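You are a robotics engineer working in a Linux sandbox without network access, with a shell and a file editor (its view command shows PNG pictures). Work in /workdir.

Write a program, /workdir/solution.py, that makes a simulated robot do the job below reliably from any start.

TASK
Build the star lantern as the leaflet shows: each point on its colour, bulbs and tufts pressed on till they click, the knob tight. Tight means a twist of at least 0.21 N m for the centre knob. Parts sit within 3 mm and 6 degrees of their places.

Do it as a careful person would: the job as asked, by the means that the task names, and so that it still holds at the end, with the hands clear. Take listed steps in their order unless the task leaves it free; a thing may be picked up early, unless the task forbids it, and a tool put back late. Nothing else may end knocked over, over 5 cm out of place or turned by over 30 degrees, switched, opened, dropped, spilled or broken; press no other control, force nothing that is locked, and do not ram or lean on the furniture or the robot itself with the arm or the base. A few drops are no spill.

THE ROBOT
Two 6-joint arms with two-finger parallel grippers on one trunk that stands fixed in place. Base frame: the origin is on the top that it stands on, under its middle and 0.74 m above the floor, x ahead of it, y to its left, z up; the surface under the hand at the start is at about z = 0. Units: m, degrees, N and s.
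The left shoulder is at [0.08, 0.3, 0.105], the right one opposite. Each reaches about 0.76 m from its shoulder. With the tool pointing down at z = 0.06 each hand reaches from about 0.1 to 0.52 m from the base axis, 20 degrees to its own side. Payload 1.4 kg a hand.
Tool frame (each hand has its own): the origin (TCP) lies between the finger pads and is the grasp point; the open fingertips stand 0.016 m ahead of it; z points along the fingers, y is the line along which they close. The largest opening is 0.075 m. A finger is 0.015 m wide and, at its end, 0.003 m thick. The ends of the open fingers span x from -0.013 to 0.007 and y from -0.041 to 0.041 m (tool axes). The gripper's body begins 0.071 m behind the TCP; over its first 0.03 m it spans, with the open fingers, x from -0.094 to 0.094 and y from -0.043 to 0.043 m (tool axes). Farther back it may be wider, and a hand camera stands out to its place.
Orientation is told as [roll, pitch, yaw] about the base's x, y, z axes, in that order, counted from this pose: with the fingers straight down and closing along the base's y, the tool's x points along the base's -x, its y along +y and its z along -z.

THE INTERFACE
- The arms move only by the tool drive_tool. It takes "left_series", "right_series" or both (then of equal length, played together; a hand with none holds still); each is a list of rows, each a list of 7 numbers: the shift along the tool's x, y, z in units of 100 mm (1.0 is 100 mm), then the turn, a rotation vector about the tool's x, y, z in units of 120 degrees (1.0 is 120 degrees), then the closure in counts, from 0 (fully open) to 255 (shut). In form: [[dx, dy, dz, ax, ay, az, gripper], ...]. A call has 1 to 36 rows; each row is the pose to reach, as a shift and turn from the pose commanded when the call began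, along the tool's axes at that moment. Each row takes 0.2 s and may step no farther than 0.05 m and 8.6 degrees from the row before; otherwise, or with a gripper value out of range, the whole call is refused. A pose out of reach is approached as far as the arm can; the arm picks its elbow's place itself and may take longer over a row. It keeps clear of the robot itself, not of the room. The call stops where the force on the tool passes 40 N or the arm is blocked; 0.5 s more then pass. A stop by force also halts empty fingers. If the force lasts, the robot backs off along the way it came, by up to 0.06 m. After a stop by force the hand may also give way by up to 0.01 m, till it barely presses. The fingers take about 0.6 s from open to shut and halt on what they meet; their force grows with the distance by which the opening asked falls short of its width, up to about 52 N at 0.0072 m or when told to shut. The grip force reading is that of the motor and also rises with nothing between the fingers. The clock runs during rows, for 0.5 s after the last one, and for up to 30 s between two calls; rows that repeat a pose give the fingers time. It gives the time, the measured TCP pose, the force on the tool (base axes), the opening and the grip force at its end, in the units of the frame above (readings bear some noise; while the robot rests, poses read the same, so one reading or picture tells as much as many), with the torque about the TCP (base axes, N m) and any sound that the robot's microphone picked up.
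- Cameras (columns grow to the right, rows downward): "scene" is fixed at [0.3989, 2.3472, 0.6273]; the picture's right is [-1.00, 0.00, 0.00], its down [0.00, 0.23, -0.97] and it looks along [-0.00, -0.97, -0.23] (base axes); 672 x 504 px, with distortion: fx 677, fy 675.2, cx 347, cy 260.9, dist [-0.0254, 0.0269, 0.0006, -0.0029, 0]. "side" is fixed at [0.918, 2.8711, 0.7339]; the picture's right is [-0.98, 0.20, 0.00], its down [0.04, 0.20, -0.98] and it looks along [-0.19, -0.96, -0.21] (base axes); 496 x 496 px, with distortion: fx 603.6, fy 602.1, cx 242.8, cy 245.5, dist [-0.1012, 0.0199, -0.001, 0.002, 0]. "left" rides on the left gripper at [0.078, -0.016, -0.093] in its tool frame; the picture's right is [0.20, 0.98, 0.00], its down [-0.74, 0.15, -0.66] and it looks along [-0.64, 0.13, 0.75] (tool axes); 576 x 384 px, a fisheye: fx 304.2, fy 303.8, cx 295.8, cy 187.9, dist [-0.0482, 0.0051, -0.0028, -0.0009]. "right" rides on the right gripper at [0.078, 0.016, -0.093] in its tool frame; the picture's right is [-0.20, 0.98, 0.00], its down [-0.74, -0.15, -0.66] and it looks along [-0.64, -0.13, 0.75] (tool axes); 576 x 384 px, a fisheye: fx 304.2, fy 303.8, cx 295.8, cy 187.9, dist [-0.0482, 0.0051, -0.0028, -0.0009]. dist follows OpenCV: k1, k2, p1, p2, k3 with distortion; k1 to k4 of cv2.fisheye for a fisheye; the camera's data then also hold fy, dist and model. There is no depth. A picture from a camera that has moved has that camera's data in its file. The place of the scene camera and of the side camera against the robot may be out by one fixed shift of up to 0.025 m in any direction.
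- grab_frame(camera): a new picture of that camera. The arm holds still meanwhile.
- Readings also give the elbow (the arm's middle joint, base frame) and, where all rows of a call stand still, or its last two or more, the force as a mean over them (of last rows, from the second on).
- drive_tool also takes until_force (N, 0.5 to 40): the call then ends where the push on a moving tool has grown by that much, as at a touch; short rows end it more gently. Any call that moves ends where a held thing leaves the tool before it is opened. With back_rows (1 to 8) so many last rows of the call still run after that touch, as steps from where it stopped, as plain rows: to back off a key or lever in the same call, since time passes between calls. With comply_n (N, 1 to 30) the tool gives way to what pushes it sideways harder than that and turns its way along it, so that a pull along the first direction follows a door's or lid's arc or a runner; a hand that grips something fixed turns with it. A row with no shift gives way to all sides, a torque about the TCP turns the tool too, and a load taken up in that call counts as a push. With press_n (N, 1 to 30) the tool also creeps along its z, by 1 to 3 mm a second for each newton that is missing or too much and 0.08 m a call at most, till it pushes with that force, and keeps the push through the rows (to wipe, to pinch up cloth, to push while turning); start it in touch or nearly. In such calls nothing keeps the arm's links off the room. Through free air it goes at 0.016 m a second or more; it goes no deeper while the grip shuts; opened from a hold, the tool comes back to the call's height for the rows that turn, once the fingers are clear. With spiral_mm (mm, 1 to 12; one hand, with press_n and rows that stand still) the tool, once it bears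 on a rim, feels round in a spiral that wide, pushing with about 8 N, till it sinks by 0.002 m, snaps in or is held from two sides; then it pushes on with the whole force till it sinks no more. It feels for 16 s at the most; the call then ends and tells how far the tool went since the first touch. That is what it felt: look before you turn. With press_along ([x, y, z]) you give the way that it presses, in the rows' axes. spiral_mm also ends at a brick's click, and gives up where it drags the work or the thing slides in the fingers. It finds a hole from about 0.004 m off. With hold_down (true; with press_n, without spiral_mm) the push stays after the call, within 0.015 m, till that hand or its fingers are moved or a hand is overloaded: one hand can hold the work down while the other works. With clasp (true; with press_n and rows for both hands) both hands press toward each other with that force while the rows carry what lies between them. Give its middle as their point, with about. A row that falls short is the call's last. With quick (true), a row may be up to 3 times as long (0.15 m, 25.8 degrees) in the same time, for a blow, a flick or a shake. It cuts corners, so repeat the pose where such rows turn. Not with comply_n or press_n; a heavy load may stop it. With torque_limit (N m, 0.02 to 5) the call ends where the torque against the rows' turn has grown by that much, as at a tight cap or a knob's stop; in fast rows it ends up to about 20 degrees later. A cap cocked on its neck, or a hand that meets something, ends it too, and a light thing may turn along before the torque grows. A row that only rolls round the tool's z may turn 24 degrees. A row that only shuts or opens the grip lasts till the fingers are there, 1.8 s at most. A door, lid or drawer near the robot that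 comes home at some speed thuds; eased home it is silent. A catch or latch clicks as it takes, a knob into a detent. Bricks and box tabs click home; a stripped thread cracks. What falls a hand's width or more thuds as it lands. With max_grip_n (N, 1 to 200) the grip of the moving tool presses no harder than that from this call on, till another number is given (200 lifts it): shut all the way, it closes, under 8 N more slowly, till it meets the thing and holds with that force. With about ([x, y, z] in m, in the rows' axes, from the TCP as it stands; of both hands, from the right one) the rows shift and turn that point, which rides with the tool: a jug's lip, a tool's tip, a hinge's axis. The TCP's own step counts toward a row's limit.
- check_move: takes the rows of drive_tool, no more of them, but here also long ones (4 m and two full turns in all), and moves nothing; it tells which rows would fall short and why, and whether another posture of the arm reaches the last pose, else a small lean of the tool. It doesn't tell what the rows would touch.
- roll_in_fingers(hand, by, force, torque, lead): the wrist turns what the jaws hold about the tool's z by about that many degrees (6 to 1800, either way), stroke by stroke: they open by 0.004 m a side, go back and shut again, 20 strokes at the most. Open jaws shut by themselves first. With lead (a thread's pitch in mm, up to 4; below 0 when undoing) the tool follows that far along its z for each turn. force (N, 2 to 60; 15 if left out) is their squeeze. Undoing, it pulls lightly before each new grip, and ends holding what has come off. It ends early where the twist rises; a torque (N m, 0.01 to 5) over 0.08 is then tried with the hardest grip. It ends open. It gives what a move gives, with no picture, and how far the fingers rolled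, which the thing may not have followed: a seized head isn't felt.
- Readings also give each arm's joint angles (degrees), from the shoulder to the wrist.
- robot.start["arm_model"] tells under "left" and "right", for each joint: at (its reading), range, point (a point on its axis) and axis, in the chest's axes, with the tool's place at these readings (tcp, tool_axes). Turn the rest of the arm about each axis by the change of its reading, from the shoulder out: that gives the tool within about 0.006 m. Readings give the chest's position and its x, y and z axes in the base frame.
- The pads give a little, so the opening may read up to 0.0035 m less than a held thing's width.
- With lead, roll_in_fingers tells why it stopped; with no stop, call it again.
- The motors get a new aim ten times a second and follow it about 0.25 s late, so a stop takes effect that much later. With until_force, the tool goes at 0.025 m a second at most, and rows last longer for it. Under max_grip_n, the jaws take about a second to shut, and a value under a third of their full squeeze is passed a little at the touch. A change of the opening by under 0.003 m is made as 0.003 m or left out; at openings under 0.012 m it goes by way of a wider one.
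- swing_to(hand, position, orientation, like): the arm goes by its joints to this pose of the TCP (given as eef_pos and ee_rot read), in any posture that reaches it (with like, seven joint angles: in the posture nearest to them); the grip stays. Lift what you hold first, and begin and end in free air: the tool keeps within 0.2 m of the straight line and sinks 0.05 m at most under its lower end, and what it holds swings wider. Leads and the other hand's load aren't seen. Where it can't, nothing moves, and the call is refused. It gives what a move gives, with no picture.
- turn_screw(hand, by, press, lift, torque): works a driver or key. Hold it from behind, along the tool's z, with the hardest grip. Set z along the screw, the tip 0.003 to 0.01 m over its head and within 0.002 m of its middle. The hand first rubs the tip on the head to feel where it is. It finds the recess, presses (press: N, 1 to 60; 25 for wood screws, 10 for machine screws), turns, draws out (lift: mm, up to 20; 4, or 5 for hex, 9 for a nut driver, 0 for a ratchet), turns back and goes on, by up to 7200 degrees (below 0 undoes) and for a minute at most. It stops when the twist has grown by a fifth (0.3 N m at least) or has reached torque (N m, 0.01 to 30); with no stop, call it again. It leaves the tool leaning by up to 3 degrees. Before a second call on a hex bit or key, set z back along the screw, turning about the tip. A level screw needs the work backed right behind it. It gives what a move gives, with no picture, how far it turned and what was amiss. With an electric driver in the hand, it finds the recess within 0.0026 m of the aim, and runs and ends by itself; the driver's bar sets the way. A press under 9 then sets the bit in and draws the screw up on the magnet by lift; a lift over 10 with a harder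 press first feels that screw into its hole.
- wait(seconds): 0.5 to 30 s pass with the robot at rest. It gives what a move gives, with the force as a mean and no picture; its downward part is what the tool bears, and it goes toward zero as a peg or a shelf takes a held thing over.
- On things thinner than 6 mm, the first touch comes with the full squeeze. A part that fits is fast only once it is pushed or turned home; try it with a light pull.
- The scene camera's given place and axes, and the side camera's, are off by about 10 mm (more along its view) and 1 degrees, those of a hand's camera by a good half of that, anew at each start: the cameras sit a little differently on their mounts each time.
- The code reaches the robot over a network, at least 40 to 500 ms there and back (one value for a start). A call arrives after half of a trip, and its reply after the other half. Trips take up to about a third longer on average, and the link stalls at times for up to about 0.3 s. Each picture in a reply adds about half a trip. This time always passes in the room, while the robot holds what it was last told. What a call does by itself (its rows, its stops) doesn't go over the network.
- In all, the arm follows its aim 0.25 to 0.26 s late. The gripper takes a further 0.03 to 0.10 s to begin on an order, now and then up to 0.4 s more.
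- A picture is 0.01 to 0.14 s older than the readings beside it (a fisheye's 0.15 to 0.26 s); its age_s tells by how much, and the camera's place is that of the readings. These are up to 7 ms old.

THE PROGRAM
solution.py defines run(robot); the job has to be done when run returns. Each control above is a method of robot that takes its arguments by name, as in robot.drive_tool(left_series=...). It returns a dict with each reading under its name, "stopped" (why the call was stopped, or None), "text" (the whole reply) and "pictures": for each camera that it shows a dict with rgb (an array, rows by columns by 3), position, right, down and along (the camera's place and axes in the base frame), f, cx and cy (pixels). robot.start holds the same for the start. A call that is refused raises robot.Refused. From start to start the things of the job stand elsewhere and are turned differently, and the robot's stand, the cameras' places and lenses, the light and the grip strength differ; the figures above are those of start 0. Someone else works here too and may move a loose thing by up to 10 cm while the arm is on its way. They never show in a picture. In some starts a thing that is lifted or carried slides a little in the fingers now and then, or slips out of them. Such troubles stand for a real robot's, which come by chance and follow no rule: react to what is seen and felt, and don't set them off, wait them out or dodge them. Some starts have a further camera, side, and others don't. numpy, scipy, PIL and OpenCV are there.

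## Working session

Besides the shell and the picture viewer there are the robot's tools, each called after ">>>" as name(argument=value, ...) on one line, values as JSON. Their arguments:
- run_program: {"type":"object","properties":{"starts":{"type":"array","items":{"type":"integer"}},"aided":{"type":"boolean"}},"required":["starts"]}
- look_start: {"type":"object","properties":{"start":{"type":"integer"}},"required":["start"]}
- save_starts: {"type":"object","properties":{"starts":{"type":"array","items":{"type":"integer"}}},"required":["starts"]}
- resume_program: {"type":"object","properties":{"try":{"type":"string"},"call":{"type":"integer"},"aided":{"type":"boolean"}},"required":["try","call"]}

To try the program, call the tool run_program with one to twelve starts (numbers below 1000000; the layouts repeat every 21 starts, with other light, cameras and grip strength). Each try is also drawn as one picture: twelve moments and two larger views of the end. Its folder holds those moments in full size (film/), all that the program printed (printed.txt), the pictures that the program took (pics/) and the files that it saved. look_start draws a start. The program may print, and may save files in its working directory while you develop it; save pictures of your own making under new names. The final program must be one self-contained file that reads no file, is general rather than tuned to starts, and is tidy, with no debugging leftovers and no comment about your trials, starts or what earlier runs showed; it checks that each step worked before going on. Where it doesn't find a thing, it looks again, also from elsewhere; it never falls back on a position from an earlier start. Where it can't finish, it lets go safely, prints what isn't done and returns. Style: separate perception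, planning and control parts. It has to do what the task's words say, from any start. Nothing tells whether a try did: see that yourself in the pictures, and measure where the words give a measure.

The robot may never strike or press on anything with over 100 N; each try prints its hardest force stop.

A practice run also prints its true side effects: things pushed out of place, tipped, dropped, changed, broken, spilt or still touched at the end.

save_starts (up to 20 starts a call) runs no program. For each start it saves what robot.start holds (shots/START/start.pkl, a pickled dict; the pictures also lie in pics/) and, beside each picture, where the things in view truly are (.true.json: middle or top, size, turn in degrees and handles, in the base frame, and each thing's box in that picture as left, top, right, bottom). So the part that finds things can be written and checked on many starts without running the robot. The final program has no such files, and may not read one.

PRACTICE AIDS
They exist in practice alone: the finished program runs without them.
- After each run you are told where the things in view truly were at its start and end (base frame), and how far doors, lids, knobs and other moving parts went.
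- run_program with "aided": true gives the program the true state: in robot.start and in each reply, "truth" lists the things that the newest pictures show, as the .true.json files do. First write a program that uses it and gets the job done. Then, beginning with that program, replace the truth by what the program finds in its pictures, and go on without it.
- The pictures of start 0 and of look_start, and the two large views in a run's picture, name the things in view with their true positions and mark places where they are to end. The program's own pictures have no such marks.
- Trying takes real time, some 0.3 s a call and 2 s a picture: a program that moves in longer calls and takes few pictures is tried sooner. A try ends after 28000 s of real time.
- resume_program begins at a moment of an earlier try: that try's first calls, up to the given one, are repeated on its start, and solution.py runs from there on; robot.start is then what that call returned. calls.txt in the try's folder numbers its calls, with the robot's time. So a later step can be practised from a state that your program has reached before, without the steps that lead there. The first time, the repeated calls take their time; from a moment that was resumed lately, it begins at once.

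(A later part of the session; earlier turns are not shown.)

```bash
cd /workdir; cat parts/10_geometry.py parts/20_shapes.py
```

```text
import itertools
from contextlib import suppress
from dataclasses import dataclass
from functools import cached_property, partial

import cv2
import numpy as np
from scipy.sparse.csgraph import dijkstra
from scipy.spatial import ConvexHull
from scipy.spatial.transform import Rotation

# =============================================================================
# Geometry and kinematics (metres, radians; poses are 4 x 4 matrices)
# =============================================================================

MM = 1e-3
DEG = np.pi / 180
UP = np.array([0.0, 0.0, 1.0])


def unit(v):
    return v / (np.linalg.norm(v, axis=-1, keepdims=True) + 1e-12)


def wrap(angle):
    return (angle + np.pi) % (2 * np.pi) - np.pi


def turn(axis, angle):
    """Rotation matrices about the x (0), y (1) or z (2) axis."""
    angle = np.asarray(angle, float)
    i, j = (axis + 1) % 3, (axis + 2) % 3
    rot = np.zeros(angle.shape + (3, 3))
    rot[..., axis, axis] = 1
    rot[..., i, i] = rot[..., j, j] = np.cos(angle)
    rot[..., j, i] = np.sin(angle)
    rot[..., i, j] = -np.sin(angle)
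    return rot


def pose(place=(0, 0, 0), rot=np.eye(3)):
    place, rot = np.asarray(place, float), np.asarray(rot, float)
    out = np.zeros(np.broadcast_shapes(place.shape[:-1], rot.shape[:-2]) + (4, 4))
    out[..., :3, :3], out[..., :3, 3], out[..., 3, 3] = rot, place, 1
    return out


def flat_pose(x, y, yaw=0.0, z=0.0):
    return pose(np.stack(np.broadcast_arrays(x, y, z), -1), turn(2, yaw))


def inverse(a):
    rot = np.swapaxes(a[..., :3, :3], -1, -2)
    return pose(-(rot @ a[..., :3, 3:])[..., 0], rot)


def apply(a, points):
    """Points (n x 3) carried by one pose or by a stack of poses."""
    return points @ np.swapaxes(a[..., :3, :3], -1, -2) + a[..., None, :3, 3]


def shifted(a, shift):
    return pose(a[..., :3, 3] + shift, a[..., :3, :3])


def nudged(a, twist):
    """A pose shifted and turned about its own origin, along its parent's axes."""
    return pose(a[:3, 3] + twist[:3], Rotation.from_rotvec(twist[3:]).as_matrix() @ a[:3, :3])


def difference(a, b):
    """The twist that nudges pose b into pose a."""
    return np.r_[a[:3, 3] - b[:3, 3], Rotation.from_matrix(a[:3, :3] @ b[:3, :3].T).as_rotvec()]


def yaw_of(a):
    return np.arctan2(a[..., 1, 0], a[..., 0, 0])


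def bearing(v):
    return np.arctan2(v[..., 1], v[..., 0])


def lean_of(a):
    return np.arccos(np.clip(a[2, 2], -1, 1))


DOWN = np.diag([-1.0, 1.0, -1.0])


def tool_turn(heading, pitch, roll=0.0):
    """Tool axes for fingers that lean from straight down by pitch toward heading."""
    return turn(2, heading) @ turn(1, -np.asarray(pitch)) @ turn(2, roll) @ DOWN


class Chain:
    """Kinematics of one arm. Joint values count in the sense of the link axes."""

    LIFT, UPPER, FORE = np.array([0.02, 0, 0]), np.array([0, 0, 0.264]), np.array([-0.06, 0, 0.245])
    WRIST, TOOL = np.array([0, 0, 0.074]), np.array([0.044, 0, 0.1663])
    AXES, RESERVE = (2, 1, 1, 1, 0, 2), np.array([1, 1, 1, 3.5, 1, 1]) * DEG

    def __init__(self, side):
        self.side = side
        self.base = np.array([0.06, 0.3 * side, 0.105])
        self.sense = np.array([-side, 1, 1, 1, -side, -side])
        ends = np.array([[-148, -88, 2, -88, -88, -118], [173, 118, 175, 88, 88, 118]]) * DEG * self.sense
        self.low, self.high = ends.min(0), ends.max(0)

    def links(self, q):
        """Places of shoulder, elbow, two wrist joints and tool; axes of the six links."""
        rots = list(itertools.accumulate((turn(a, q[..., i]) for i, a in enumerate(self.AXES)), np.matmul))
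        steps = [rots[0] @ self.LIFT, rots[1] @ self.UPPER, rots[2] @ self.FORE, rots[3] @ self.WRIST, rots[5] @ self.TOOL]
        return self.base + np.cumsum(steps, axis=0), rots

    def tool(self, q):
        places, rots = self.links(q)
        return pose(places[-1], rots[-1])

    def jacobian(self, q, point=None):
        """Twist of a point that rides with the tool, per unit of each joint."""
        places, rots = self.links(q)
        axes = np.array([rot[:, a] for rot, a in zip(rots, self.AXES)])
        pivots = np.vstack([self.base, places[:4], places[3]])
        return np.vstack([np.cross(axes, (places[4] if point is None else point) - pivots).T, axes.T])

    def solve(self, tool, offset=0.0):
        """Joint values for tool poses, and the angle left to the nearest limit of motors that read less by offset."""
        rot = tool[..., :3, :3]
        wrist = tool[..., :3, 3] - rot @ self.TOOL - self.base
        q1 = bearing(wrist)
        rest = turn(2, -q1) @ rot
        total = np.arctan2(rest[..., 0, 2], rest[..., 2, 2]) % (2 * np.pi)
        r = np.hypot(wrist[..., 0], wrist[..., 1]) - self.LIFT[0] - self.WRIST[2] * np.sin(total)
        z = wrist[..., 2] - self.WRIST[2] * np.cos(total)
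        a, b = self.UPPER[2], np.linalg.norm(self.FORE)
        bend = np.arccos(np.clip((r * r + z * z - a * a - b * b) / (2 * a * b), -1, 1))
        q2 = np.arctan2(r, z) - np.arctan2(b * np.sin(bend), a + b * np.cos(bend))
        q3 = bend + np.arctan2(-self.FORE[0], self.FORE[2])
        q5 = -np.arcsin(np.clip(rest[..., 1, 2], -1, 1))
        q = np.stack([q1, q2, q3, wrap(total - q2 - q3), q5, np.arctan2(rest[..., 1, 0], rest[..., 1, 1])], -1)
        return q, np.minimum((np.minimum(q - offset - self.low, self.high - q + offset) - self.RESERVE).min(-1), bend / 3 - DEG)


CHAINS = {"left": Chain(1), "right": Chain(-1)}


# =============================================================================
# Models of the parts and of the hand
# =============================================================================

COLOURS = ("wood", "white", "red", "yellow", "green", "blue", "dark")
ARM_COLOURS = ("red", "white", "blue", "green", "yellow")


def circle(radius, z=0.0, count=24, centre=(0, 0)):
    a = np.arange(count) * 2 * np.pi / count
    return np.c_[centre[0] + radius * np.cos(a), centre[1] + radius * np.sin(a), np.full(count, z)]


def lathe(profile, centre=(0, 0), count=24):
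    """Points of a turned body; profile and centre are given in millimetres."""
    return np.vstack([circle(r, z, count, centre) for r, z in profile]) * MM


def level(outline, z):
    return np.c_[outline, np.full(len(outline), z)] * MM


def prism(outline, low, high):
    return np.vstack([level(outline, low), level(outline, high)])


def along(corners, spacing, closed=True):
    """Evenly spaced points on a polyline, and its direction at each."""
    corners = np.vstack([corners, corners[:1]]) if closed else np.asarray(corners)
    steps = np.diff(corners, axis=0)
    ends = np.r_[0, np.cumsum(np.linalg.norm(steps, axis=1))]
    count = max(int(ends[-1] / spacing), 1)
    at = (np.arange(count) + 0.5) * ends[-1] / count
    i = np.searchsorted(ends, at) - 1
    return corners[i] + unit(steps[i]) * (at - ends[i])[:, None], unit(steps[i])


def half_spaces(cloud):
    """The faces of a convex cloud as rows (normal, offset), negative inside."""
    return np.unique(ConvexHull(cloud).equations.round(6), axis=0)


def outline(cloud, eye):
    """The corners of a convex cloud's silhouette, anticlockwise as the eye sees it."""
    rays = cloud - eye
    ahead = unit(rays.mean(0))
    across = unit(np.cross(ahead, np.roll(ahead, 1) * [1, -1, 1] + 0.01))
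    flat = rays @ np.c_[across, np.cross(across, ahead)] / (rays @ ahead)[:, None]
    return cloud[cv2.convexHull((flat * 1000).astype(np.float32), returnPoints=False)[:, 0]]


def footprint(cloud, spacing):
    """Points round a convex cloud's outline on the table."""
    return along(outline(cloud * [1, 1, 0], UP), spacing)[0]


def cover_of(cloud):
    """Points spread over the patch of the table that lies under a convex cloud."""
    rim = footprint(cloud, 12 * MM)
    return np.vstack([rim, (rim[::2] + rim.mean(0)) / 2])


class Shape:
    """What a thing looks like and what room it takes, in its own axes.

    crispness is the share of its edges that a picture has to bear out;
    rests are the poses in which it may lie over the origin once it has fallen over;
    underside is a shape whose edges count only in a view from below or from the side.
    """

    def __init__(self, spacing, round_about_z=False, crispness=0.55):
        self.spacing, self.round, self.crispness = spacing * MM, round_about_z, crispness
        self.bodies, self.faces, self.rounds, self.lines, self.spots, self.halo, self.rests = ([] for _ in range(7))
        self.underside = None

    def solid(self, cloud):
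        self.bodies.append(cloud)
        self.faces.append(half_spaces(cloud))

    def turned(self, profile, colour, centre=(0, 0), rims=()):
        """Adds a convex turned body that is seen by its silhouette and its rims."""
        self.solid(lathe(profile, centre, 8))
        self.rounds.append((lathe(profile, centre, 32), colour))
        for rim in rims:
            self.line(lathe([rim], centre, 32), spacing=3 * MM)

    def line(self, corners, colour=None, closed=True, spacing=None):
        """Adds an edge; with a colour, that colour lies on its left."""
        self.lines.append((*along(corners, spacing or self.spacing, closed), colour))

    def paint(self, points, colour):
        self.spots.append((np.asarray(points), colour))

    def surround(self, points):
        """Adds places that show bare wood while the thing stands by itself."""
        self.halo.append((points, "wood"))

    def topple(self, tilt, side=0.0):
        """Adds a rest in which the shape is tilted toward the side with that bearing."""
        rot = turn(1, tilt) @ turn(2, -side)
        low, high = np.percentile(np.vstack(self.bodies) @ rot.T, (0, 100), axis=0)
        self.rests.append(pose(-np.r_[(low + high)[:2] / 2, low[2]], rot))

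    @cached_property
    def corners(self):
        return np.vstack(self.bodies)

    @cached_property
    def radius(self):
        return np.hypot(*self.corners.T[:2]).max()

    @cached_property
    def extent(self):
        return np.linalg.norm(self.corners, axis=1).max()

    @cached_property
    def height(self):
        return self.corners[:, 2].max()

    def edges(self, eye):
        """Points, directions and inner colours of all edges, as seen from eye."""
        pieces = [self] + [self.underside] * bool(self.underside and unit(eye)[2] < 0.2)
        found = [line for piece in pieces for line in piece.lines]
        found += [(*along(outline(cloud, eye), min(self.spacing, 3 * MM)), c) for piece in pieces for cloud, c in piece.rounds]
        inner = [np.full(len(p), COLOURS.index(c) if c else -1) for p, _, c in found]
        return np.vstack([f[0] for f in found]), np.vstack([f[1] for f in found]), np.concatenate(inner)


def spun(points, angle):
    return np.asarray(points, float) @ turn(2, angle)[:2, :2].T


SOCKET_AT, STUD_AT = 66.0, 135.0
PLATE = [(137.2, 0), (57.4, 34.6), (26.4, 12.1), (26.4, -12.1), (57.4, -34.6)]


def frame_shape():
    """The star frame: origin under its post, x toward the red plate."""
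    shape = Shape(6, crispness=0.62)
    for k, colour in enumerate(ARM_COLOURS):
        a = k * 72 * DEG
        plate, ray = spun(PLATE, a), spun([(60, -43.6), (157.1, 0), (60, 43.6), (0, 0)], a)
        shape.solid(prism(ray, 0, 6))
        shape.solid(prism(plate, 6, 12))
        shape.line(level(plate, 12), colour)
        shape.line(level(plate, 6))
        shape.line(level(ray[:3], 6), "white", closed=False)
        shape.line(level(ray[:3], 0), closed=False)
        shape.paint(level(spun([(38, 0), (55, 22), (55, -22), (80, 15), (80, -15), (95, 0), (115, 0)], a), 12), colour)
        socket, stud = spun((SOCKET_AT, 0), a), spun((STUD_AT, 0), a + 36 * DEG)
        shape.turned([(8.8, 12), (8.8, 24)], None, socket, rims=[(5.25, 24)])
        shape.turned([(9, 0), (9, 11.5)], None, stud)
        shape.turned([(2.5, 11.5), (2.5, 22)], None, stud)
        spoke = spun([(80, -5), (124, -5), (124, 5), (80, 5)], a + 36 * DEG)
        shape.line(level(spoke[:2], 5), "white", closed=False)
        shape.line(level(spoke[2:], 5), "white", closed=False)
        shape.paint(level(spun([(70, 0), (90, 0), (110, 0)], a + 36 * DEG), 5), "white")
        shape.surround(level(spun([(112, -22), (112, 22)], a + 36 * DEG), 0))
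    shape.turned([(14, 6), (14, 20)], None)
    shape.turned([(3.75, 20), (3.75, 78)], None)
    return shape


def around(angle, radius, height):
    """A place on the frame, facing outward."""
    return pose(rot=turn(2, angle * DEG)) @ pose(np.array([radius, 0, height]) * MM)


SEATS = {"bulb": [around(72 * k, SOCKET_AT, 14) for k in range(5)],
         "tuft": [around(72 * k + 36, STUD_AT, 11.5) for k in range(5)],
         "rosette": [around(0, 0, 53.8)], "knob": [around(0, 0, 70.8)],
         **{f"{colour} point": [around(72 * k, SOCKET_AT, 6)] for k, colour in enumerate(ARM_COLOURS)}}
PRESSED, RESTING = ("bulb", "tuft"), ("point", "rosette")
POINT = [(80.8, 0), (-10.0, 39.1), (-44.0, 14.5), (-44.0, -14.5), (-10.0, -39.1)]
POINT_TOP = 47.8


def point_shape(colour):
    """A star point: origin under its grip, x toward its tip."""
    shape = Shape(4, crispness=0.68)
    shape.solid(prism(POINT, 0, POINT_TOP))
    shape.rounds.append((prism(POINT, 0, POINT_TOP), colour))
    shape.line(level(POINT, POINT_TOP))
    shape.turned([(7.85, POINT_TOP), (7.85, 58.6), (5.2, 63.4)], None)
    shape.paint(along(level(np.array(POINT) * 0.75, POINT_TOP), 12 * MM)[0], colour)
    shape.paint(along(level(POINT, POINT_TOP * 0.25), 20 * MM)[0], colour)
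    shape.paint(along(level(np.array(POINT) * 0.5, 0), 14 * MM)[0], "dark")
    for side in np.roll(POINT, -1, axis=0) - POINT:
        shape.topple(90 * DEG, bearing(side) - 90 * DEG)
    return shape


def bulb_shape():
    """A bulb: origin at the end of its stem."""
    shape = Shape(2, True)
    shape.turned([(8.9, 10), (9, 27.4), (7.2, 30.6), (3.5, 32.6)], "white")
    shape.solid(lathe([(5, 0), (5, 10)], count=8))
    shape.paint(lathe([(7, 10), (9, 18), (9, 25), (5, 31.5)], count=6), "white")
    shape.underside = Shape(2)
    shape.underside.turned([(4.2, 0), (5, 1), (5, 10)], None)
    for tilt in (90, 157, 180):
        shape.topple(tilt * DEG)
    return shape


def tuft_shape():
    shape = Shape(2.5, True)
    shape.turned([(12.5, 0.85), (14, 18.7), (11.1, 25.8), (2, 29.8)], "yellow", rims=[(3, 0.85)])
    shape.paint(lathe([(7, 0.85), (13, 6), (13.7, 14), (11.5, 24), (5, 27.7)], count=6), "yellow")
    shape.paint(lathe([(1, 0.85)], count=4), "dark")
    shape.topple(90 * DEG)
    shape.topple(180 * DEG)
    return shape


def knob_shape():
    shape = Shape(2.5, True)
    shape.turned([(14.9, 0), (14.9, 8)], "yellow")
    shape.turned([(14.9, 8), (14.9, 15), (7.9, 21.5)], "red")
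    shape.paint(lathe([(12, 17.7), (5, 21.5)], count=8), "red")
    shape.paint(lathe([(14.9, 4), (10, 0)], count=8), "yellow")
    shape.topple(90 * DEG)
    shape.topple(180 * DEG)
    return shape


def rosette_shape():
    shape = Shape(3, True)
    shape.solid(lathe([(44, 0), (44, 5.5)], count=12))
    shape.line(lathe([(26.8, 5.5)], count=48), "red")
    shape.turned([(13.85, 5.5), (13.85, 17)], "yellow", rims=[(4.35, 17)])
    shape.paint(lathe([(34, 5.5)], count=12), "white")
    shape.paint(lathe([(21, 5.5)], count=12), "red")
    shape.paint(lathe([(9, 17)], count=4), "yellow")
    return shape


def leaflet_shape():
    """The leaflet with the wall behind it: origin in the middle of its front edge, x toward the wall."""
    shape = Shape(8)
    shape.solid(np.array([(x, y, z) for x, z in ((0, 0), (96, 265), (193, 0)) for y in (-210, 210)]) * MM)
    shape.solid(np.array(list(itertools.product((205, 300), (-1500, 1500), (0, 900)))) * MM)
    shape.line(np.array([(96, 210, 265), (0, 210, 0), (0, -210, 0), (96, -210, 265)]) * MM, "white", closed=False)
    shape.paint(along(np.array([(40, 200, 110), (4, 200, 11), (4, -200, 11), (40, -200, 110)]) * MM, 20 * MM, False)[0], "white")
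    shape.surround(along(level([(20, 230), (-18, 230), (-18, -230), (20, -230)], 0), 20 * MM, False)[0])
    return shape


def block_shape():
    shape = Shape(4)
    shape.solid(prism(list(itertools.product((-105, 105), (-17, 17))), 0, 16))
    return shape


# One finger as (x, distance outward from its pad, z) in the tool's axes.
FINGER = {"tip": (8.7, -0.35, 13.8), "nail": (6.6, 3.2, 13.0), "waist": (6.7, 7.55, -12.2), "heel": (6.7, 24.4, -52.4),
          "tip_back": (-7.0, -0.3, 13.5), "root_back": (-53.6, 2.4, -39.5), "root": (5.9, 3.1, -53.4)}
FINGER_SOLIDS = (
    [(8.7, -0.3, 13.8), (-7, -0.3, 13.5), (6.6, 3.2, 13), (-7, 3.2, 13), (7, 7.6, -12), (7.6, 1, -12), (-29.5, 1, -12), (-29.5, 6, -12)],
    [(7, 7.6, -12), (7.6, 1, -12), (-29.5, 1, -12), (-29.5, 6, -12), (7, 25, -53), (6, 3, -53), (-66, 3, -53), (-66, 25, -53)],
    list(itertools.product((8, -92), (3, 25), (-53, -72))),
)
PALM = np.array(list(itertools.product((10, -94), (-45, 45), (-59, -100)))) * MM


def hand_shape(opening, camera_y=0.0):
    """The fingers at an opening, with the edges that the hand's own camera sees."""
    shape = Shape(3)
    for side in (-1, 1):
        def place(points):
            return (np.array(points) * MM + [0, opening / 2, 0]) * [1, side, 1]
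        for cloud in FINGER_SOLIDS:
            shape.solid(place(cloud))
        gap = opening / 2 - side * camera_y
        inner = ["root_back", "tip_back"] if gap > 0.012 else ["root"] if gap < -0.006 else []
        corners = place([FINGER[name] for name in inner + ["tip", "nail", "waist", "heel"]])
        shape.line(corners[::-side], "dark", closed=False)
    shape.solid(PALM)
    return shape
```

```bash
cd /workdir; cat parts/30_vision.py parts/40_world.py
```

```text
# =============================================================================
# Perception: single pictures
# =============================================================================

WOOD = np.array([0.25, -0.39, 4.9])
# A colour is a product of ramps over (log red/green, log blue/green, log green, raw brightness):
# their weights, the value where the ramp is 0 and the value where it is 1.
COLOUR_RULES = {
    "wood": [((1, 0, 0, 0), 0.14, 0.2), ((1, 0.6, 0, 0), 0.18, 0.1), ((0.9, 1, 0, 0), -0.32, -0.24), ((0, 0, 1, 0), 3.8, 4.2)],
    "white": [((1, 0, 0, 0), 0.2, 0.13), ((1, 0, 0, 0), -0.16, -0.08), ((0, 1, 0, 0), -0.58, -0.44),
              ((0, 1, 0, 0), 0.14, 0.06), ((0, 0, 1, 0), 4.2, 4.6)],
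    "red": [((1, 0.6, 0, 0), 0.14, 0.3), ((1, 0, 0, 0), 0.1, 0.25)],
    "yellow": [((0.9, 1, 0, 0), -0.22, -0.37), ((1, 0, 0, 0), -0.1, 0)],
    "green": [((1, 0, 0, 0), -0.08, -0.22), ((0, 1, 0, 0), -0.08, -0.22)],
    "blue": [((0, 1, 0, 0), 0.03, 0.13), ((-0.3, 1, 0, 0), 0, 0.1), ((0, 0, 0, 1), 40, 60)],
    "dark": [((0, 0, 0, 1), 115, 45)],
}


class Picture:
    """One fisheye picture: its lens, its colours and the search for edges."""

    def __init__(self, data):
        self.focal = np.array([data["f"], data["fy"]])
        self.centre = np.array([data["cx"], data["cy"]])
        self.k = np.r_[data["dist"][::-1], 1]
        self.image = cv2.GaussianBlur(np.asarray(data["rgb"], np.float32), (0, 0), 0.7)
        self.size = np.array(self.image.shape[1::-1])

    def project(self, points):
        """Pixels of points given in the camera's axes."""
        r = np.hypot(points[..., 0], points[..., 1]) + 1e-12
        angle = np.minimum(np.arctan2(r, points[..., 2]), 1.5)
        return points[..., :2] * (angle * np.polyval(self.k, angle ** 2) / r)[..., None] * self.focal + self.centre

    def inside(self, pixels, border=4):
        within = np.all((pixels > border) & (pixels < self.size - 1 - border), axis=-1)
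        return within & (np.linalg.norm((pixels - self.centre) / self.focal, axis=-1) < 0.96)

    @staticmethod
    def sample(image, pixels):
        flat = pixels.reshape(-1, 2).astype(np.float32)
        grid = np.resize(flat, (len(flat) // 1024 + 1, 1024, 2))
        values = cv2.remap(image, grid, None, cv2.INTER_LINEAR, borderMode=cv2.BORDER_REPLICATE)
        return values.reshape(grid.shape[0] * 1024, -1)[:len(flat)].reshape(pixels.shape[:-1] + image.shape[2:])

    def tints(self):
        """Log colour ratios and brightness, balanced on the table's wood."""
        red, green, blue = cv2.split(np.log(self.image + 8))
        tints = cv2.merge([red - green, blue - green, green])
        some, wood = tints[::4, ::4].reshape(-1, 3), WOOD
        for _ in range(4):
            near = some[(np.linalg.norm(some[:, :2] - wood[:2], axis=1) < 0.15) & (some[:, 2] > 4)]
            wood = np.median(near, axis=0) if len(near) > 300 else wood
        return tints + (WOOD - wood).astype(np.float32)

    @cached_property
    def colours(self):
        """For each name in COLOURS, how much every pixel has of it (0 to 1)."""
        tints = np.dstack([self.tints(), self.image.max(2)])
        return np.array([np.prod([np.clip((tints @ np.float32(w) - zero) / (full - zero), 0, 1)
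                                  for w, zero, full in COLOUR_RULES[name]], axis=0) for name in COLOURS])

    def find_edges(self, pixels, normals, reach, inner=None):
        """Distance along each normal to the best edge within reach, and its strength (0 to 1).

        With inner colours the edge is where that colour ends, else where the picture changes.
        """
        offsets = np.arange(-reach - 3, reach + 3.01, 0.5)
        rays = pixels[:, None] + normals[:, None] * offsets[:, None]
        if inner is None:
            side = (normals[:, ::-1] * [-1, 1])[:, None]
            values = sum(self.sample(self.image, rays + s * side) for s in (-1, 0, 1)) / 3
            change = np.linalg.norm(values[:, 6:-4] - values[:, 4:-6], axis=2) / 30
        else:
            values = np.zeros(rays.shape[:2])
            for c in np.unique(inner):
                values[inner == c] = self.sample(self.colours[c], rays[inner == c])
            change = sum(values[:, 5 - s:-5 - s] - np.roll(values, -s, axis=1)[:, 5:-5] for s in (1, 3, 5)) / 2.4
        offsets = offsets[6:-6]
        before, middle, after = change[:, :-2], change[:, 1:-1], change[:, 2:]
        peaks = middle * (middle >= before) * (middle > after)
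        best = np.arange(len(pixels)), (peaks * np.exp(-(offsets / reach) ** 2)).argmax(1)
        bend = np.minimum(before[best] - 2 * middle[best] + after[best], -1e-6)
        return offsets[best[1]] + np.clip((before[best] - after[best]) / bend / 4, -0.5, 0.5), np.clip(peaks[best], 0, 1)


def image_edges(picture, points, directions):
    """Pixels and outward normals of edge points in camera axes, and the normals' pull on the points."""
    pixels = picture.project(points)
    slopes = np.stack([picture.project(points + step) - pixels for step in np.eye(3) * 1e-5], -1) * 1e5
    tangents = unit(np.einsum("nij,nj->ni", slopes, directions))
    normals = tangents[:, ::-1] * [-1, 1]
    return pixels, normals, np.einsum("ni,nij->nj", normals, slopes)


def hidden(points, eye, faces):
    """Which points have one of these convex bodies between them and the eye."""
    out = np.zeros(len(points), bool)
    for body in faces:
        depth = -0.3 * MM - body[:, 3] - points @ body[:, :3].T
        rate = (eye - points) @ body[:, :3].T
        at = depth / np.where(np.abs(rate) < 1e-9, 1e-9, rate)
        out |= np.where(rate < 0, at, 0).max(1).clip(0) < np.where(rate >= 0, at, 1).min(1).clip(None, 1)
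    return out


# =============================================================================
# Perception: fitting models to pictures
# =============================================================================

class Fit:
    """A shape's pose in one picture, refined from a guess by its edges.

    start is the guess in the camera's axes, spread the covariance of its twist,
    and covered tells for points in the camera's axes whether something hides them.
    """

    def __init__(self, picture, shape, start, spread, covered, blur):
        self.picture, self.shape, self.start, self.covered = picture, shape, start, covered
        self.spread = spread + blur
        doubt, results = self.doubt(), []
        for approach in (self.as_guessed, self.by_outline, self.by_colour):
            self.twist, self.info, self.pull = np.zeros(6), np.zeros((6, 6)), np.zeros(6)
            self.count = self.match = 0
            approach(doubt)
            for reach in (2.5, 2.0):
                self.refine(reach)
            self.tint = agreement(picture, shape, self.pose, covered)
            strain = self.twist @ np.linalg.solve(self.spread, self.twist)
            results.append((self.good + self.match - 0.004 * strain, dict(vars(self))))
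            if self.good and self.match > 0.82:
                break
        vars(self).update(max(results, key=lambda result: result[0])[1])
        soften = np.linalg.inv(np.eye(6) + self.info @ blur)
        self.info, self.pull = soften @ self.info, soften @ self.pull

    @property
    def pose(self):
        return nudged(self.start, self.twist)

    @property
    def good(self):
        sharp = self.count >= 25 and self.match > 0.75
        return (self.count >= np.clip(150 * self.shape.radius, 10, 24) and self.match > self.shape.crispness
                and self.tint > (0.18 if sharp else 0.55))

    def slopes(self, points, pulls):
        return np.c_[pulls, np.cross(points - self.start[:3, 3], pulls)]

    def doubt(self):
        """How many pixels the guess may be off."""
        points = apply(self.start, self.shape.corners[::max(len(self.shape.corners) // 24, 1)])
        points = points[self.picture.inside(self.picture.project(points), -30)]
        worst = 0.0
        for direction in np.eye(3)[:2] if len(points) else ():
            slopes = self.slopes(points, image_edges(self.picture, points, np.tile(direction, (len(points), 1)))[2])
            worst = max(worst, np.einsum("ni,ij,nj->n", slopes, self.spread, slopes).mean())
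        return np.clip(3 * np.sqrt(worst), 3, 60)

    def as_guessed(self, doubt):
        self.refine(min(doubt, 4))

    def by_outline(self, doubt):
        self.slide(doubt, with_edges=True)
        for reach in (7, 5, 3.5):
            self.refine(min(doubt, reach))

    def by_colour(self, doubt):
        reach = min(doubt, 8 if self.slide(doubt, with_edges=False) else 45)
        while reach > 2.5:
            self.refine(reach, by_colour=True)
            reach *= 0.65

    def slide(self, reach, with_edges):
        """Shifts the guess across the picture to where its colours, and its edges too, agree best."""
        picture = self.picture
        points, colours = visible_spots(picture, self.shape, self.start, self.covered)
        if len(points) < 4:
            return False
        shifts = np.stack(np.meshgrid(*[np.linspace(-reach, reach, 2 * int(reach / 2) + 1)] * 2), -1).reshape(-1, 2)
        pixels = picture.project(points) + shifts[:, None]
        score = sum(picture.sample(picture.colours[c], pixels[:, colours == c]).sum(1) for c in np.unique(colours)) / len(points)
        rim, directions, _ = self.visible_edges()
        if with_edges and len(rim):
            stride = len(rim) // 150 + 1
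            pixels, normals, _ = image_edges(picture, rim[::stride], directions[::stride])
            pixels = pixels + shifts[:, None]
            change = picture.sample(picture.image, pixels + 1.5 * normals) - picture.sample(picture.image, pixels - 1.5 * normals)
            score += np.minimum(np.linalg.norm(change, axis=-1) / 45, 1).mean(1)
        weights = np.exp(40 * score - 40 * score.max() - 2 * (shifts ** 2).sum(1) / reach ** 2)
        best = np.linalg.norm(shifts - shifts[weights.argmax()], axis=1) < 6
        shift = np.average(shifts[best], axis=0, weights=weights[best])
        middle = np.tile(points.mean(0), (2, 1))
        _, normals, pulls = image_edges(picture, middle, np.eye(3)[:2])
        slopes = self.slopes(middle, pulls)
        self.twist = self.spread @ slopes.T @ np.linalg.solve(slopes @ self.spread @ slopes.T + np.eye(2), normals @ shift)
        return True

    def visible_edges(self):
        """Points and directions in the camera's axes, and inner colours, of the edges that should show."""
        now = self.pose
        eye = inverse(now)[:3, 3]
        points, directions, inner = self.shape.edges(eye)
        keep = self.picture.inside(self.picture.project(apply(now, points)))
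        keep[keep] = ~hidden(points[keep], eye, self.shape.faces)
        keep[keep] = ~self.covered(apply(now, points[keep]))
        return apply(now, points[keep]), directions[keep] @ now[:3, :3].T, inner[keep]

    def refine(self, reach, by_colour=False):
        points, directions, inner = self.visible_edges()
        keep = (inner >= 0) | (not by_colour)
        if keep.sum() < 6:
            return
        picture, points = self.picture, points[keep]
        pixels, normals, pulls = image_edges(picture, points, directions[keep])
        offsets, strength = picture.find_edges(pixels, normals, reach, inner[keep] if by_colour else None)
        slopes = self.slopes(points, pulls)
        offsets += slopes @ self.twist
        density = min(1, self.shape.spacing * picture.focal[0] / np.linalg.norm(points, axis=1).mean() / 4)
        for _ in range(5):
            miss = offsets - slopes @ self.twist
            weights = density * strength / (1 + (4 * miss / reach) ** 2) * min(1, 2.5 / reach)
            self.info, self.pull = slopes.T @ (slopes * weights[:, None]), slopes.T @ (weights * offsets)
            self.twist = np.linalg.solve(np.eye(6) + self.spread @ self.info, self.spread @ self.pull)
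        self.count, self.match = len(miss), np.mean((np.abs(miss) < 1.2) & (strength > 0.2))
        self.pixels = pixels  # dev


def visible_spots(picture, shape, place, covered):
    """The shape's colour spots that should show, in the camera's axes, and their colours."""
    points = np.vstack([np.zeros((0, 3))] + [p for p, _ in shape.spots])
    colours = np.array([COLOURS.index(c) for p, c in shape.spots for _ in p], int)
    eye = inverse(place)[:3, 3]
    keep = picture.inside(picture.project(apply(place, points)))
    keep[keep] = ~hidden(points[keep] + 2 * MM * unit(eye - points[keep]), eye, shape.faces)
    keep[keep] = ~covered(apply(place, points[keep]))
    return apply(place, points[keep]), colours[keep]


def agreement(picture, shape, place, covered):
    """How well a shape's colours show at a place in the camera's axes; middling if few of them are in view."""
    points, colours = visible_spots(picture, shape, place, covered)
    u, v = picture.project(points).round().astype(int).T
    return (picture.colours[colours, v, u].sum() + 2 * 0.7) / (len(points) + 2)


# =============================================================================
# Perception: one estimate of the arms' errors and of where things are
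# =============================================================================

STIFFNESS = np.array([80.0, 80, 80, 10, 10, 10])
FLEX = np.array([0.03, 0.03, 0.03, 0.2, 0.2, 0.2]) * DEG
SLACK = np.array([0.26, 0.33, 0.33, 0.14, 0.16, 0.12]) * DEG
SLACK_TORQUE = np.array([0.5, 0.5, 0.5, 0.17, 0.17, 0.17])


def gravity(chain, q):
    """The torque that the arm's weight puts on each joint."""
    places, rots = chain.links(q)
    masses = [(1.24, (places[0] + places[1]) / 2), (0.85, places[1] + rots[2] @ [-0.054, 0, 0.12]),
              (0.46, places[2] + rots[3] @ [0, 0, 0.055]), (0.35, places[3] + rots[4] @ [0, 0, 0.036]),
              (0.7, places[3] + rots[5] @ [0, 0, 0.09])]
    torque = np.zeros(6)
    for link, (mass, centre) in enumerate(masses, 2):
        torque[:link] -= 9.81 * mass * chain.jacobian(q, centre)[2, :link]
    return torque


def give(torque):
    """How far each link stays behind its motor under a motor torque."""
    return FLEX * torque + SLACK * np.tanh(torque / SLACK_TORQUE)


class Calibration:
    """How an arm's true links and camera differ from what its motors read."""

    BASE, OFFSET, GIVE, WOBBLE, MOUNT = slice(0, 6), slice(6, 12), slice(12, 18), slice(18, 24), slice(24, 30)
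    SPREAD = np.r_[0.012, 0.006, 0.002, np.array([0.25, 0.2, 0.01, 0.7, 0.6, 1.0, 3.0, 2.0, 3.5]) * DEG, [0.3] * 6,
                   np.array([0.04, 0.03, 0.03, 0.05, 0.05, 0.05]) * DEG, 0.006, 0.004, 0.006, [0.45 * DEG] * 3]

    def __init__(self, chain):
        self.chain, side = chain, chain.side
        axes = np.array([[0.203 * side, 0.979, 0], [-0.7385, 0.153 * side, -0.6567], [-0.643, 0.133 * side, 0.754]])
        self.nominal = pose([0.078, -0.016 * side, -0.093], Rotation.from_matrix(axes.T).as_matrix())
        self.errors = np.zeros(30)
        self.errors[self.BASE] = 0, 0, -0.002, 0, -0.85 * DEG, 0

    @property
    def base(self):
        return nudged(pose(self.chain.base), self.errors[self.BASE]) @ pose(-self.chain.base)

    @property
    def mount(self):
        return nudged(self.nominal, self.errors[self.MOUNT])

    def lead(self, lag):
        """Link angles less motor angles, while the links give by lag."""
        return self.errors[self.OFFSET] + self.errors[self.WOBBLE] - lag * (1 + self.errors[self.GIVE])

    def tool(self, angles):
        return self.base @ self.chain.tool(angles)

    def solve(self, tool):
        return self.chain.solve(inverse(self.base) @ tool, self.errors[self.OFFSET])

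    def tool_slopes(self, motors, lag):
        """The tool's twist per unit of each error."""
        angles = motors + self.lead(lag)
        jacobian = self.chain.jacobian(angles)
        base = carry(self.chain.tool(angles)[:3, 3] - self.chain.base)
        return np.hstack([base, jacobian, -jacobian * lag, jacobian, np.zeros((6, 6))])


def carry(arm):
    """Carries a twist over to a point that lies arm away on the same body."""
    out = np.eye(6)
    out[:3, 3:] = np.cross(np.eye(3), arm).T
    return out


def both(rot):
    return np.kron(np.eye(2), rot)


class View:
    """A picture together with the state of the arm that took it."""

    def __init__(self, hand, picture, motors, lag, opening):
        self.hand, self.picture, self.motors, self.lag, self.opening = hand, picture, motors, lag, opening
        self.mask = None


class Thing:
    """A part: its pose is in the base frame, or in the tool's axes while a hand holds it."""

    def __init__(self, kind, shape, colour=None):
        self.kind, self.shape, self.colour = kind, shape, colour
        self.name = f"{colour} {kind}" if colour else kind
        self.pose = self.home = self.holder = self.seat = self.slot = None
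        self.mounted = []

    @property
    def landmarks(self):
        """The large pieces by which the thing is located."""
        return [self] + [part for part in self.mounted if part.kind == "point"]


# How far a picture's fit of a kind is trusted: across and along the view per metre of distance, and in turn.
BLUR = {"frame": (0.0004, 0.001, 0.03), "point": (0.002, 0.006, 0.5), "hand": (0.001, 0.004, 0.1),
        "leaflet": (0.02, 0.05, 3.0)}
SMALL_BLUR = (0.003, 0.05, 3.0)
PLAY = np.array([0.6 * MM, 0.6 * MM, 0.4 * MM, 0.2 * DEG, 0.2 * DEG, 0.7 * DEG])


def blur_of(kind, place):
    across, depth, angle = BLUR.get(kind, SMALL_BLUR)
    at = place[:3, 3]
    blur = np.diag([across ** 2 * (at @ at)] * 3 + [(angle * DEG) ** 2] * 3)
    blur[:3, :3] += depth ** 2 * np.outer(at, at)
    return blur


class World:
    """A Kalman filter over both arms' errors and the poses of all things."""

    def __init__(self, things):
        self.things = things
        self.arms = {hand: Calibration(chain) for hand, chain in CHAINS.items()}
        self.slots = {hand: slice(30 * i, 30 * i + 30) for i, hand in enumerate(CHAINS)}
        for i, thing in enumerate(things):
            thing.slot = slice(60 + 6 * i, 66 + 6 * i)
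        self.cov = np.diag(np.r_[Calibration.SPREAD, Calibration.SPREAD, np.zeros(6 * len(things))] ** 2)
        self.last_motors = {}

    def standing(self, but=None):
        """The things whose places are known, apart from those in a hand."""
        return [thing for thing in self.things if thing.pose is not None and not thing.holder and thing is not but]

    def put(self, thing, place, spread, holder=None):
        """Sets a thing's pose anew; spread holds the deviations of its twist."""
        thing.pose, thing.holder = place, holder
        self.cov[thing.slot] = self.cov[:, thing.slot] = 0
        for part in thing.mounted:
            self.attach(part, thing, part.seat)
        self.loosen(thing, spread)

    def put_on(self, part, thing, seat, spread):
        """Sets a part's pose anew, given in a thing's axes."""
        part.pose, part.holder = thing.pose @ seat, None
        link = carry(part.pose[:3, 3] - thing.pose[:3, 3])
        self.cov[part.slot] = link @ self.cov[thing.slot]
        self.cov[:, part.slot] = self.cov[:, thing.slot] @ link.T
        self.loosen(part, spread)

    def attach(self, part, thing, seat):
        """Takes a part to be mounted on a thing from now on."""
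        self.put_on(part, thing, seat, PLAY)
        part.seat = seat
        if part not in thing.mounted:
            thing.mounted.append(part)

    @staticmethod
    def forget(thing):
        for part in [thing] + thing.mounted:
            part.pose = part.holder = None

    def loosen(self, thing, spread):
        """Allows for a thing having moved, together with those that are mounted on it."""
        slopes = np.zeros((len(self.cov), 6))
        for part in [thing] + thing.mounted:
            slopes[part.slot] = carry(part.pose[:3, 3] - thing.pose[:3, 3]) * spread
        self.cov += slopes @ slopes.T

    def snapshot(self):
        return self.cov.copy(), [arm.errors.copy() for arm in self.arms.values()], [thing.pose for thing in self.things]

    def restore(self, snapshot):
        self.cov, errors, poses = snapshot
        for arm, values in zip(self.arms.values(), errors):
            arm.errors = values
        for thing, place in zip(self.things, poses):
            thing.pose = place

    def tool(self, view):
        arm = self.arms[view.hand]
        return arm.tool(view.motors + arm.lead(view.lag))

    def camera(self, view):
        return self.tool(view) @ self.arms[view.hand].mount

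    def relative(self, view, thing):
        """A thing's pose in the camera's axes, and its twist there per unit of the state."""
        arm, tool = self.arms[view.hand], self.tool(view)
        camera = tool @ arm.mount
        place = tool @ thing.pose if thing.holder else thing.pose
        slopes = np.zeros((6, len(self.cov)))
        own = slopes[:, self.slots[view.hand]]
        if not thing.holder:
            own -= carry(place[:3, 3] - tool[:3, 3]) @ arm.tool_slopes(view.motors, view.lag)
        own[:, arm.MOUNT] = -carry(place[:3, 3] - camera[:3, 3]) @ both(tool[:3, :3])
        if thing.slot:
            slopes[:, thing.slot] = both(tool[:3, :3]) if thing.holder else np.eye(6)
        return inverse(camera) @ place, both(camera[:3, :3].T) @ slopes

    def correct(self, slopes, info, pull):
        spread = self.cov @ slopes.T
        gain = spread @ np.linalg.inv(np.eye(6) + info @ slopes @ spread)
        step = gain @ pull
        self.cov -= gain @ info @ spread.T
        self.cov = (self.cov + self.cov.T) / 2
        for hand, arm in self.arms.items():
            arm.errors += step[self.slots[hand]]
        for thing in self.things:
            if thing.pose is not None:
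                thing.pose = nudged(thing.pose, step[thing.slot])

    def touch(self, view, part, thing, excess):
        """Takes in that a held part rests on a thing, where the estimate has it higher by excess."""
        (held, held_slopes), (place, slopes) = self.relative(view, part), self.relative(view, thing)
        up = np.r_[self.camera(view)[2, :3], 0, 0, 0] / (0.6 * MM)
        self.correct(held_slopes - carry(held[:3, 3] - place[:3, 3]) @ slopes, np.outer(up, up), -up * excess / (0.6 * MM))

    def follow(self, hand, motors):
        """Lets the short-lived part of an arm's error fade as its joints move on."""
        kept = np.exp(-np.abs(motors - self.last_motors.get(hand, motors)).max() / (12 * DEG))
        self.last_motors[hand] = motors
        index = np.arange(len(self.cov))[self.slots[hand]][Calibration.WOBBLE]
        self.arms[hand].errors[Calibration.WOBBLE] *= kept
        self.cov[index] *= kept
        self.cov[:, index] *= kept
        self.cov[index, index] += (1 - kept ** 2) * Calibration.SPREAD[Calibration.WOBBLE] ** 2

    def hand_mask(self, view):
        """The pixels that the hand and its load fill."""
        if view.mask is not None:
            return view.mask
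        mask = np.zeros(view.picture.image.shape[:2], np.uint8)
        mount = self.arms[view.hand].mount
        load = [apply(t.pose, body) for t in self.things if t.holder == view.hand for body in t.shape.bodies]
        for cloud in hand_shape(view.opening).bodies + load:
            rim = along(outline(cloud, mount[:3, 3]), 2 * MM)[0]
            cv2.fillPoly(mask, [view.picture.project(apply(inverse(mount), rim)).round().astype(np.int32)], 1)
        view.mask = cv2.dilate(mask, np.ones((7, 7), np.uint8))
        return view.mask

    def in_sight(self, view, points):
        """The pixels of points in the base frame, and whether they lie in the picture and off the hand."""
        pixels = view.picture.project((points - self.camera(view)[:3, 3]) @ self.camera(view)[:3, :3])
        return pixels, view.picture.inside(pixels) & (view.picture.sample(self.hand_mask(view), pixels) == 0)

    def cover(self, view, thing):
        """A test for points in the camera's axes: does the hand or another thing hide them?"""
        to_camera, mount = inverse(self.camera(view)), inverse(self.arms[view.hand].mount)
        others = [(t.shape, to_camera @ t.pose) for t in self.standing(but=thing)]
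        if thing.holder:
            others.append((hand_shape(view.opening), mount))

        def covered(points):
            out = np.zeros(len(points), bool)
            if not thing.holder:
                out = view.picture.sample(self.hand_mask(view), view.picture.project(points)) > 0
            rays, lengths = unit(points), np.linalg.norm(points, axis=1)
            for shape, place in others:
                at = place[:3, 3]
                near = np.linalg.norm(at - rays * np.minimum(rays @ at, lengths)[:, None], axis=1) < shape.extent
                if near.any():
                    back = inverse(place)
                    out[near] |= hidden(apply(back, points[near]), back[:3, 3], shape.faces)
            return out
        return covered

    def fit(self, view, thing):
        place, slopes = self.relative(view, thing)
        spread = slopes @ self.cov @ slopes.T
        return Fit(view.picture, thing.shape, place, spread, self.cover(view, thing), blur_of(thing.kind, place)), slopes

    def fit_mount(self, view):
        """Finds the camera's place on the hand from the outline of the fingers."""
        for _ in range(2):
            hand = Thing("hand", hand_shape(view.opening, self.arms[view.hand].mount[1, 3]))
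            hand.pose, hand.holder, hand.shape.faces = pose(), view.hand, []
            place, slopes = self.relative(view, hand)
            fit = Fit(view.picture, hand.shape, place, slopes @ self.cov @ slopes.T,
                      lambda points: np.zeros(len(points), bool), blur_of("hand", place))
            self.correct(slopes, fit.info, fit.pull)
        return fit
```

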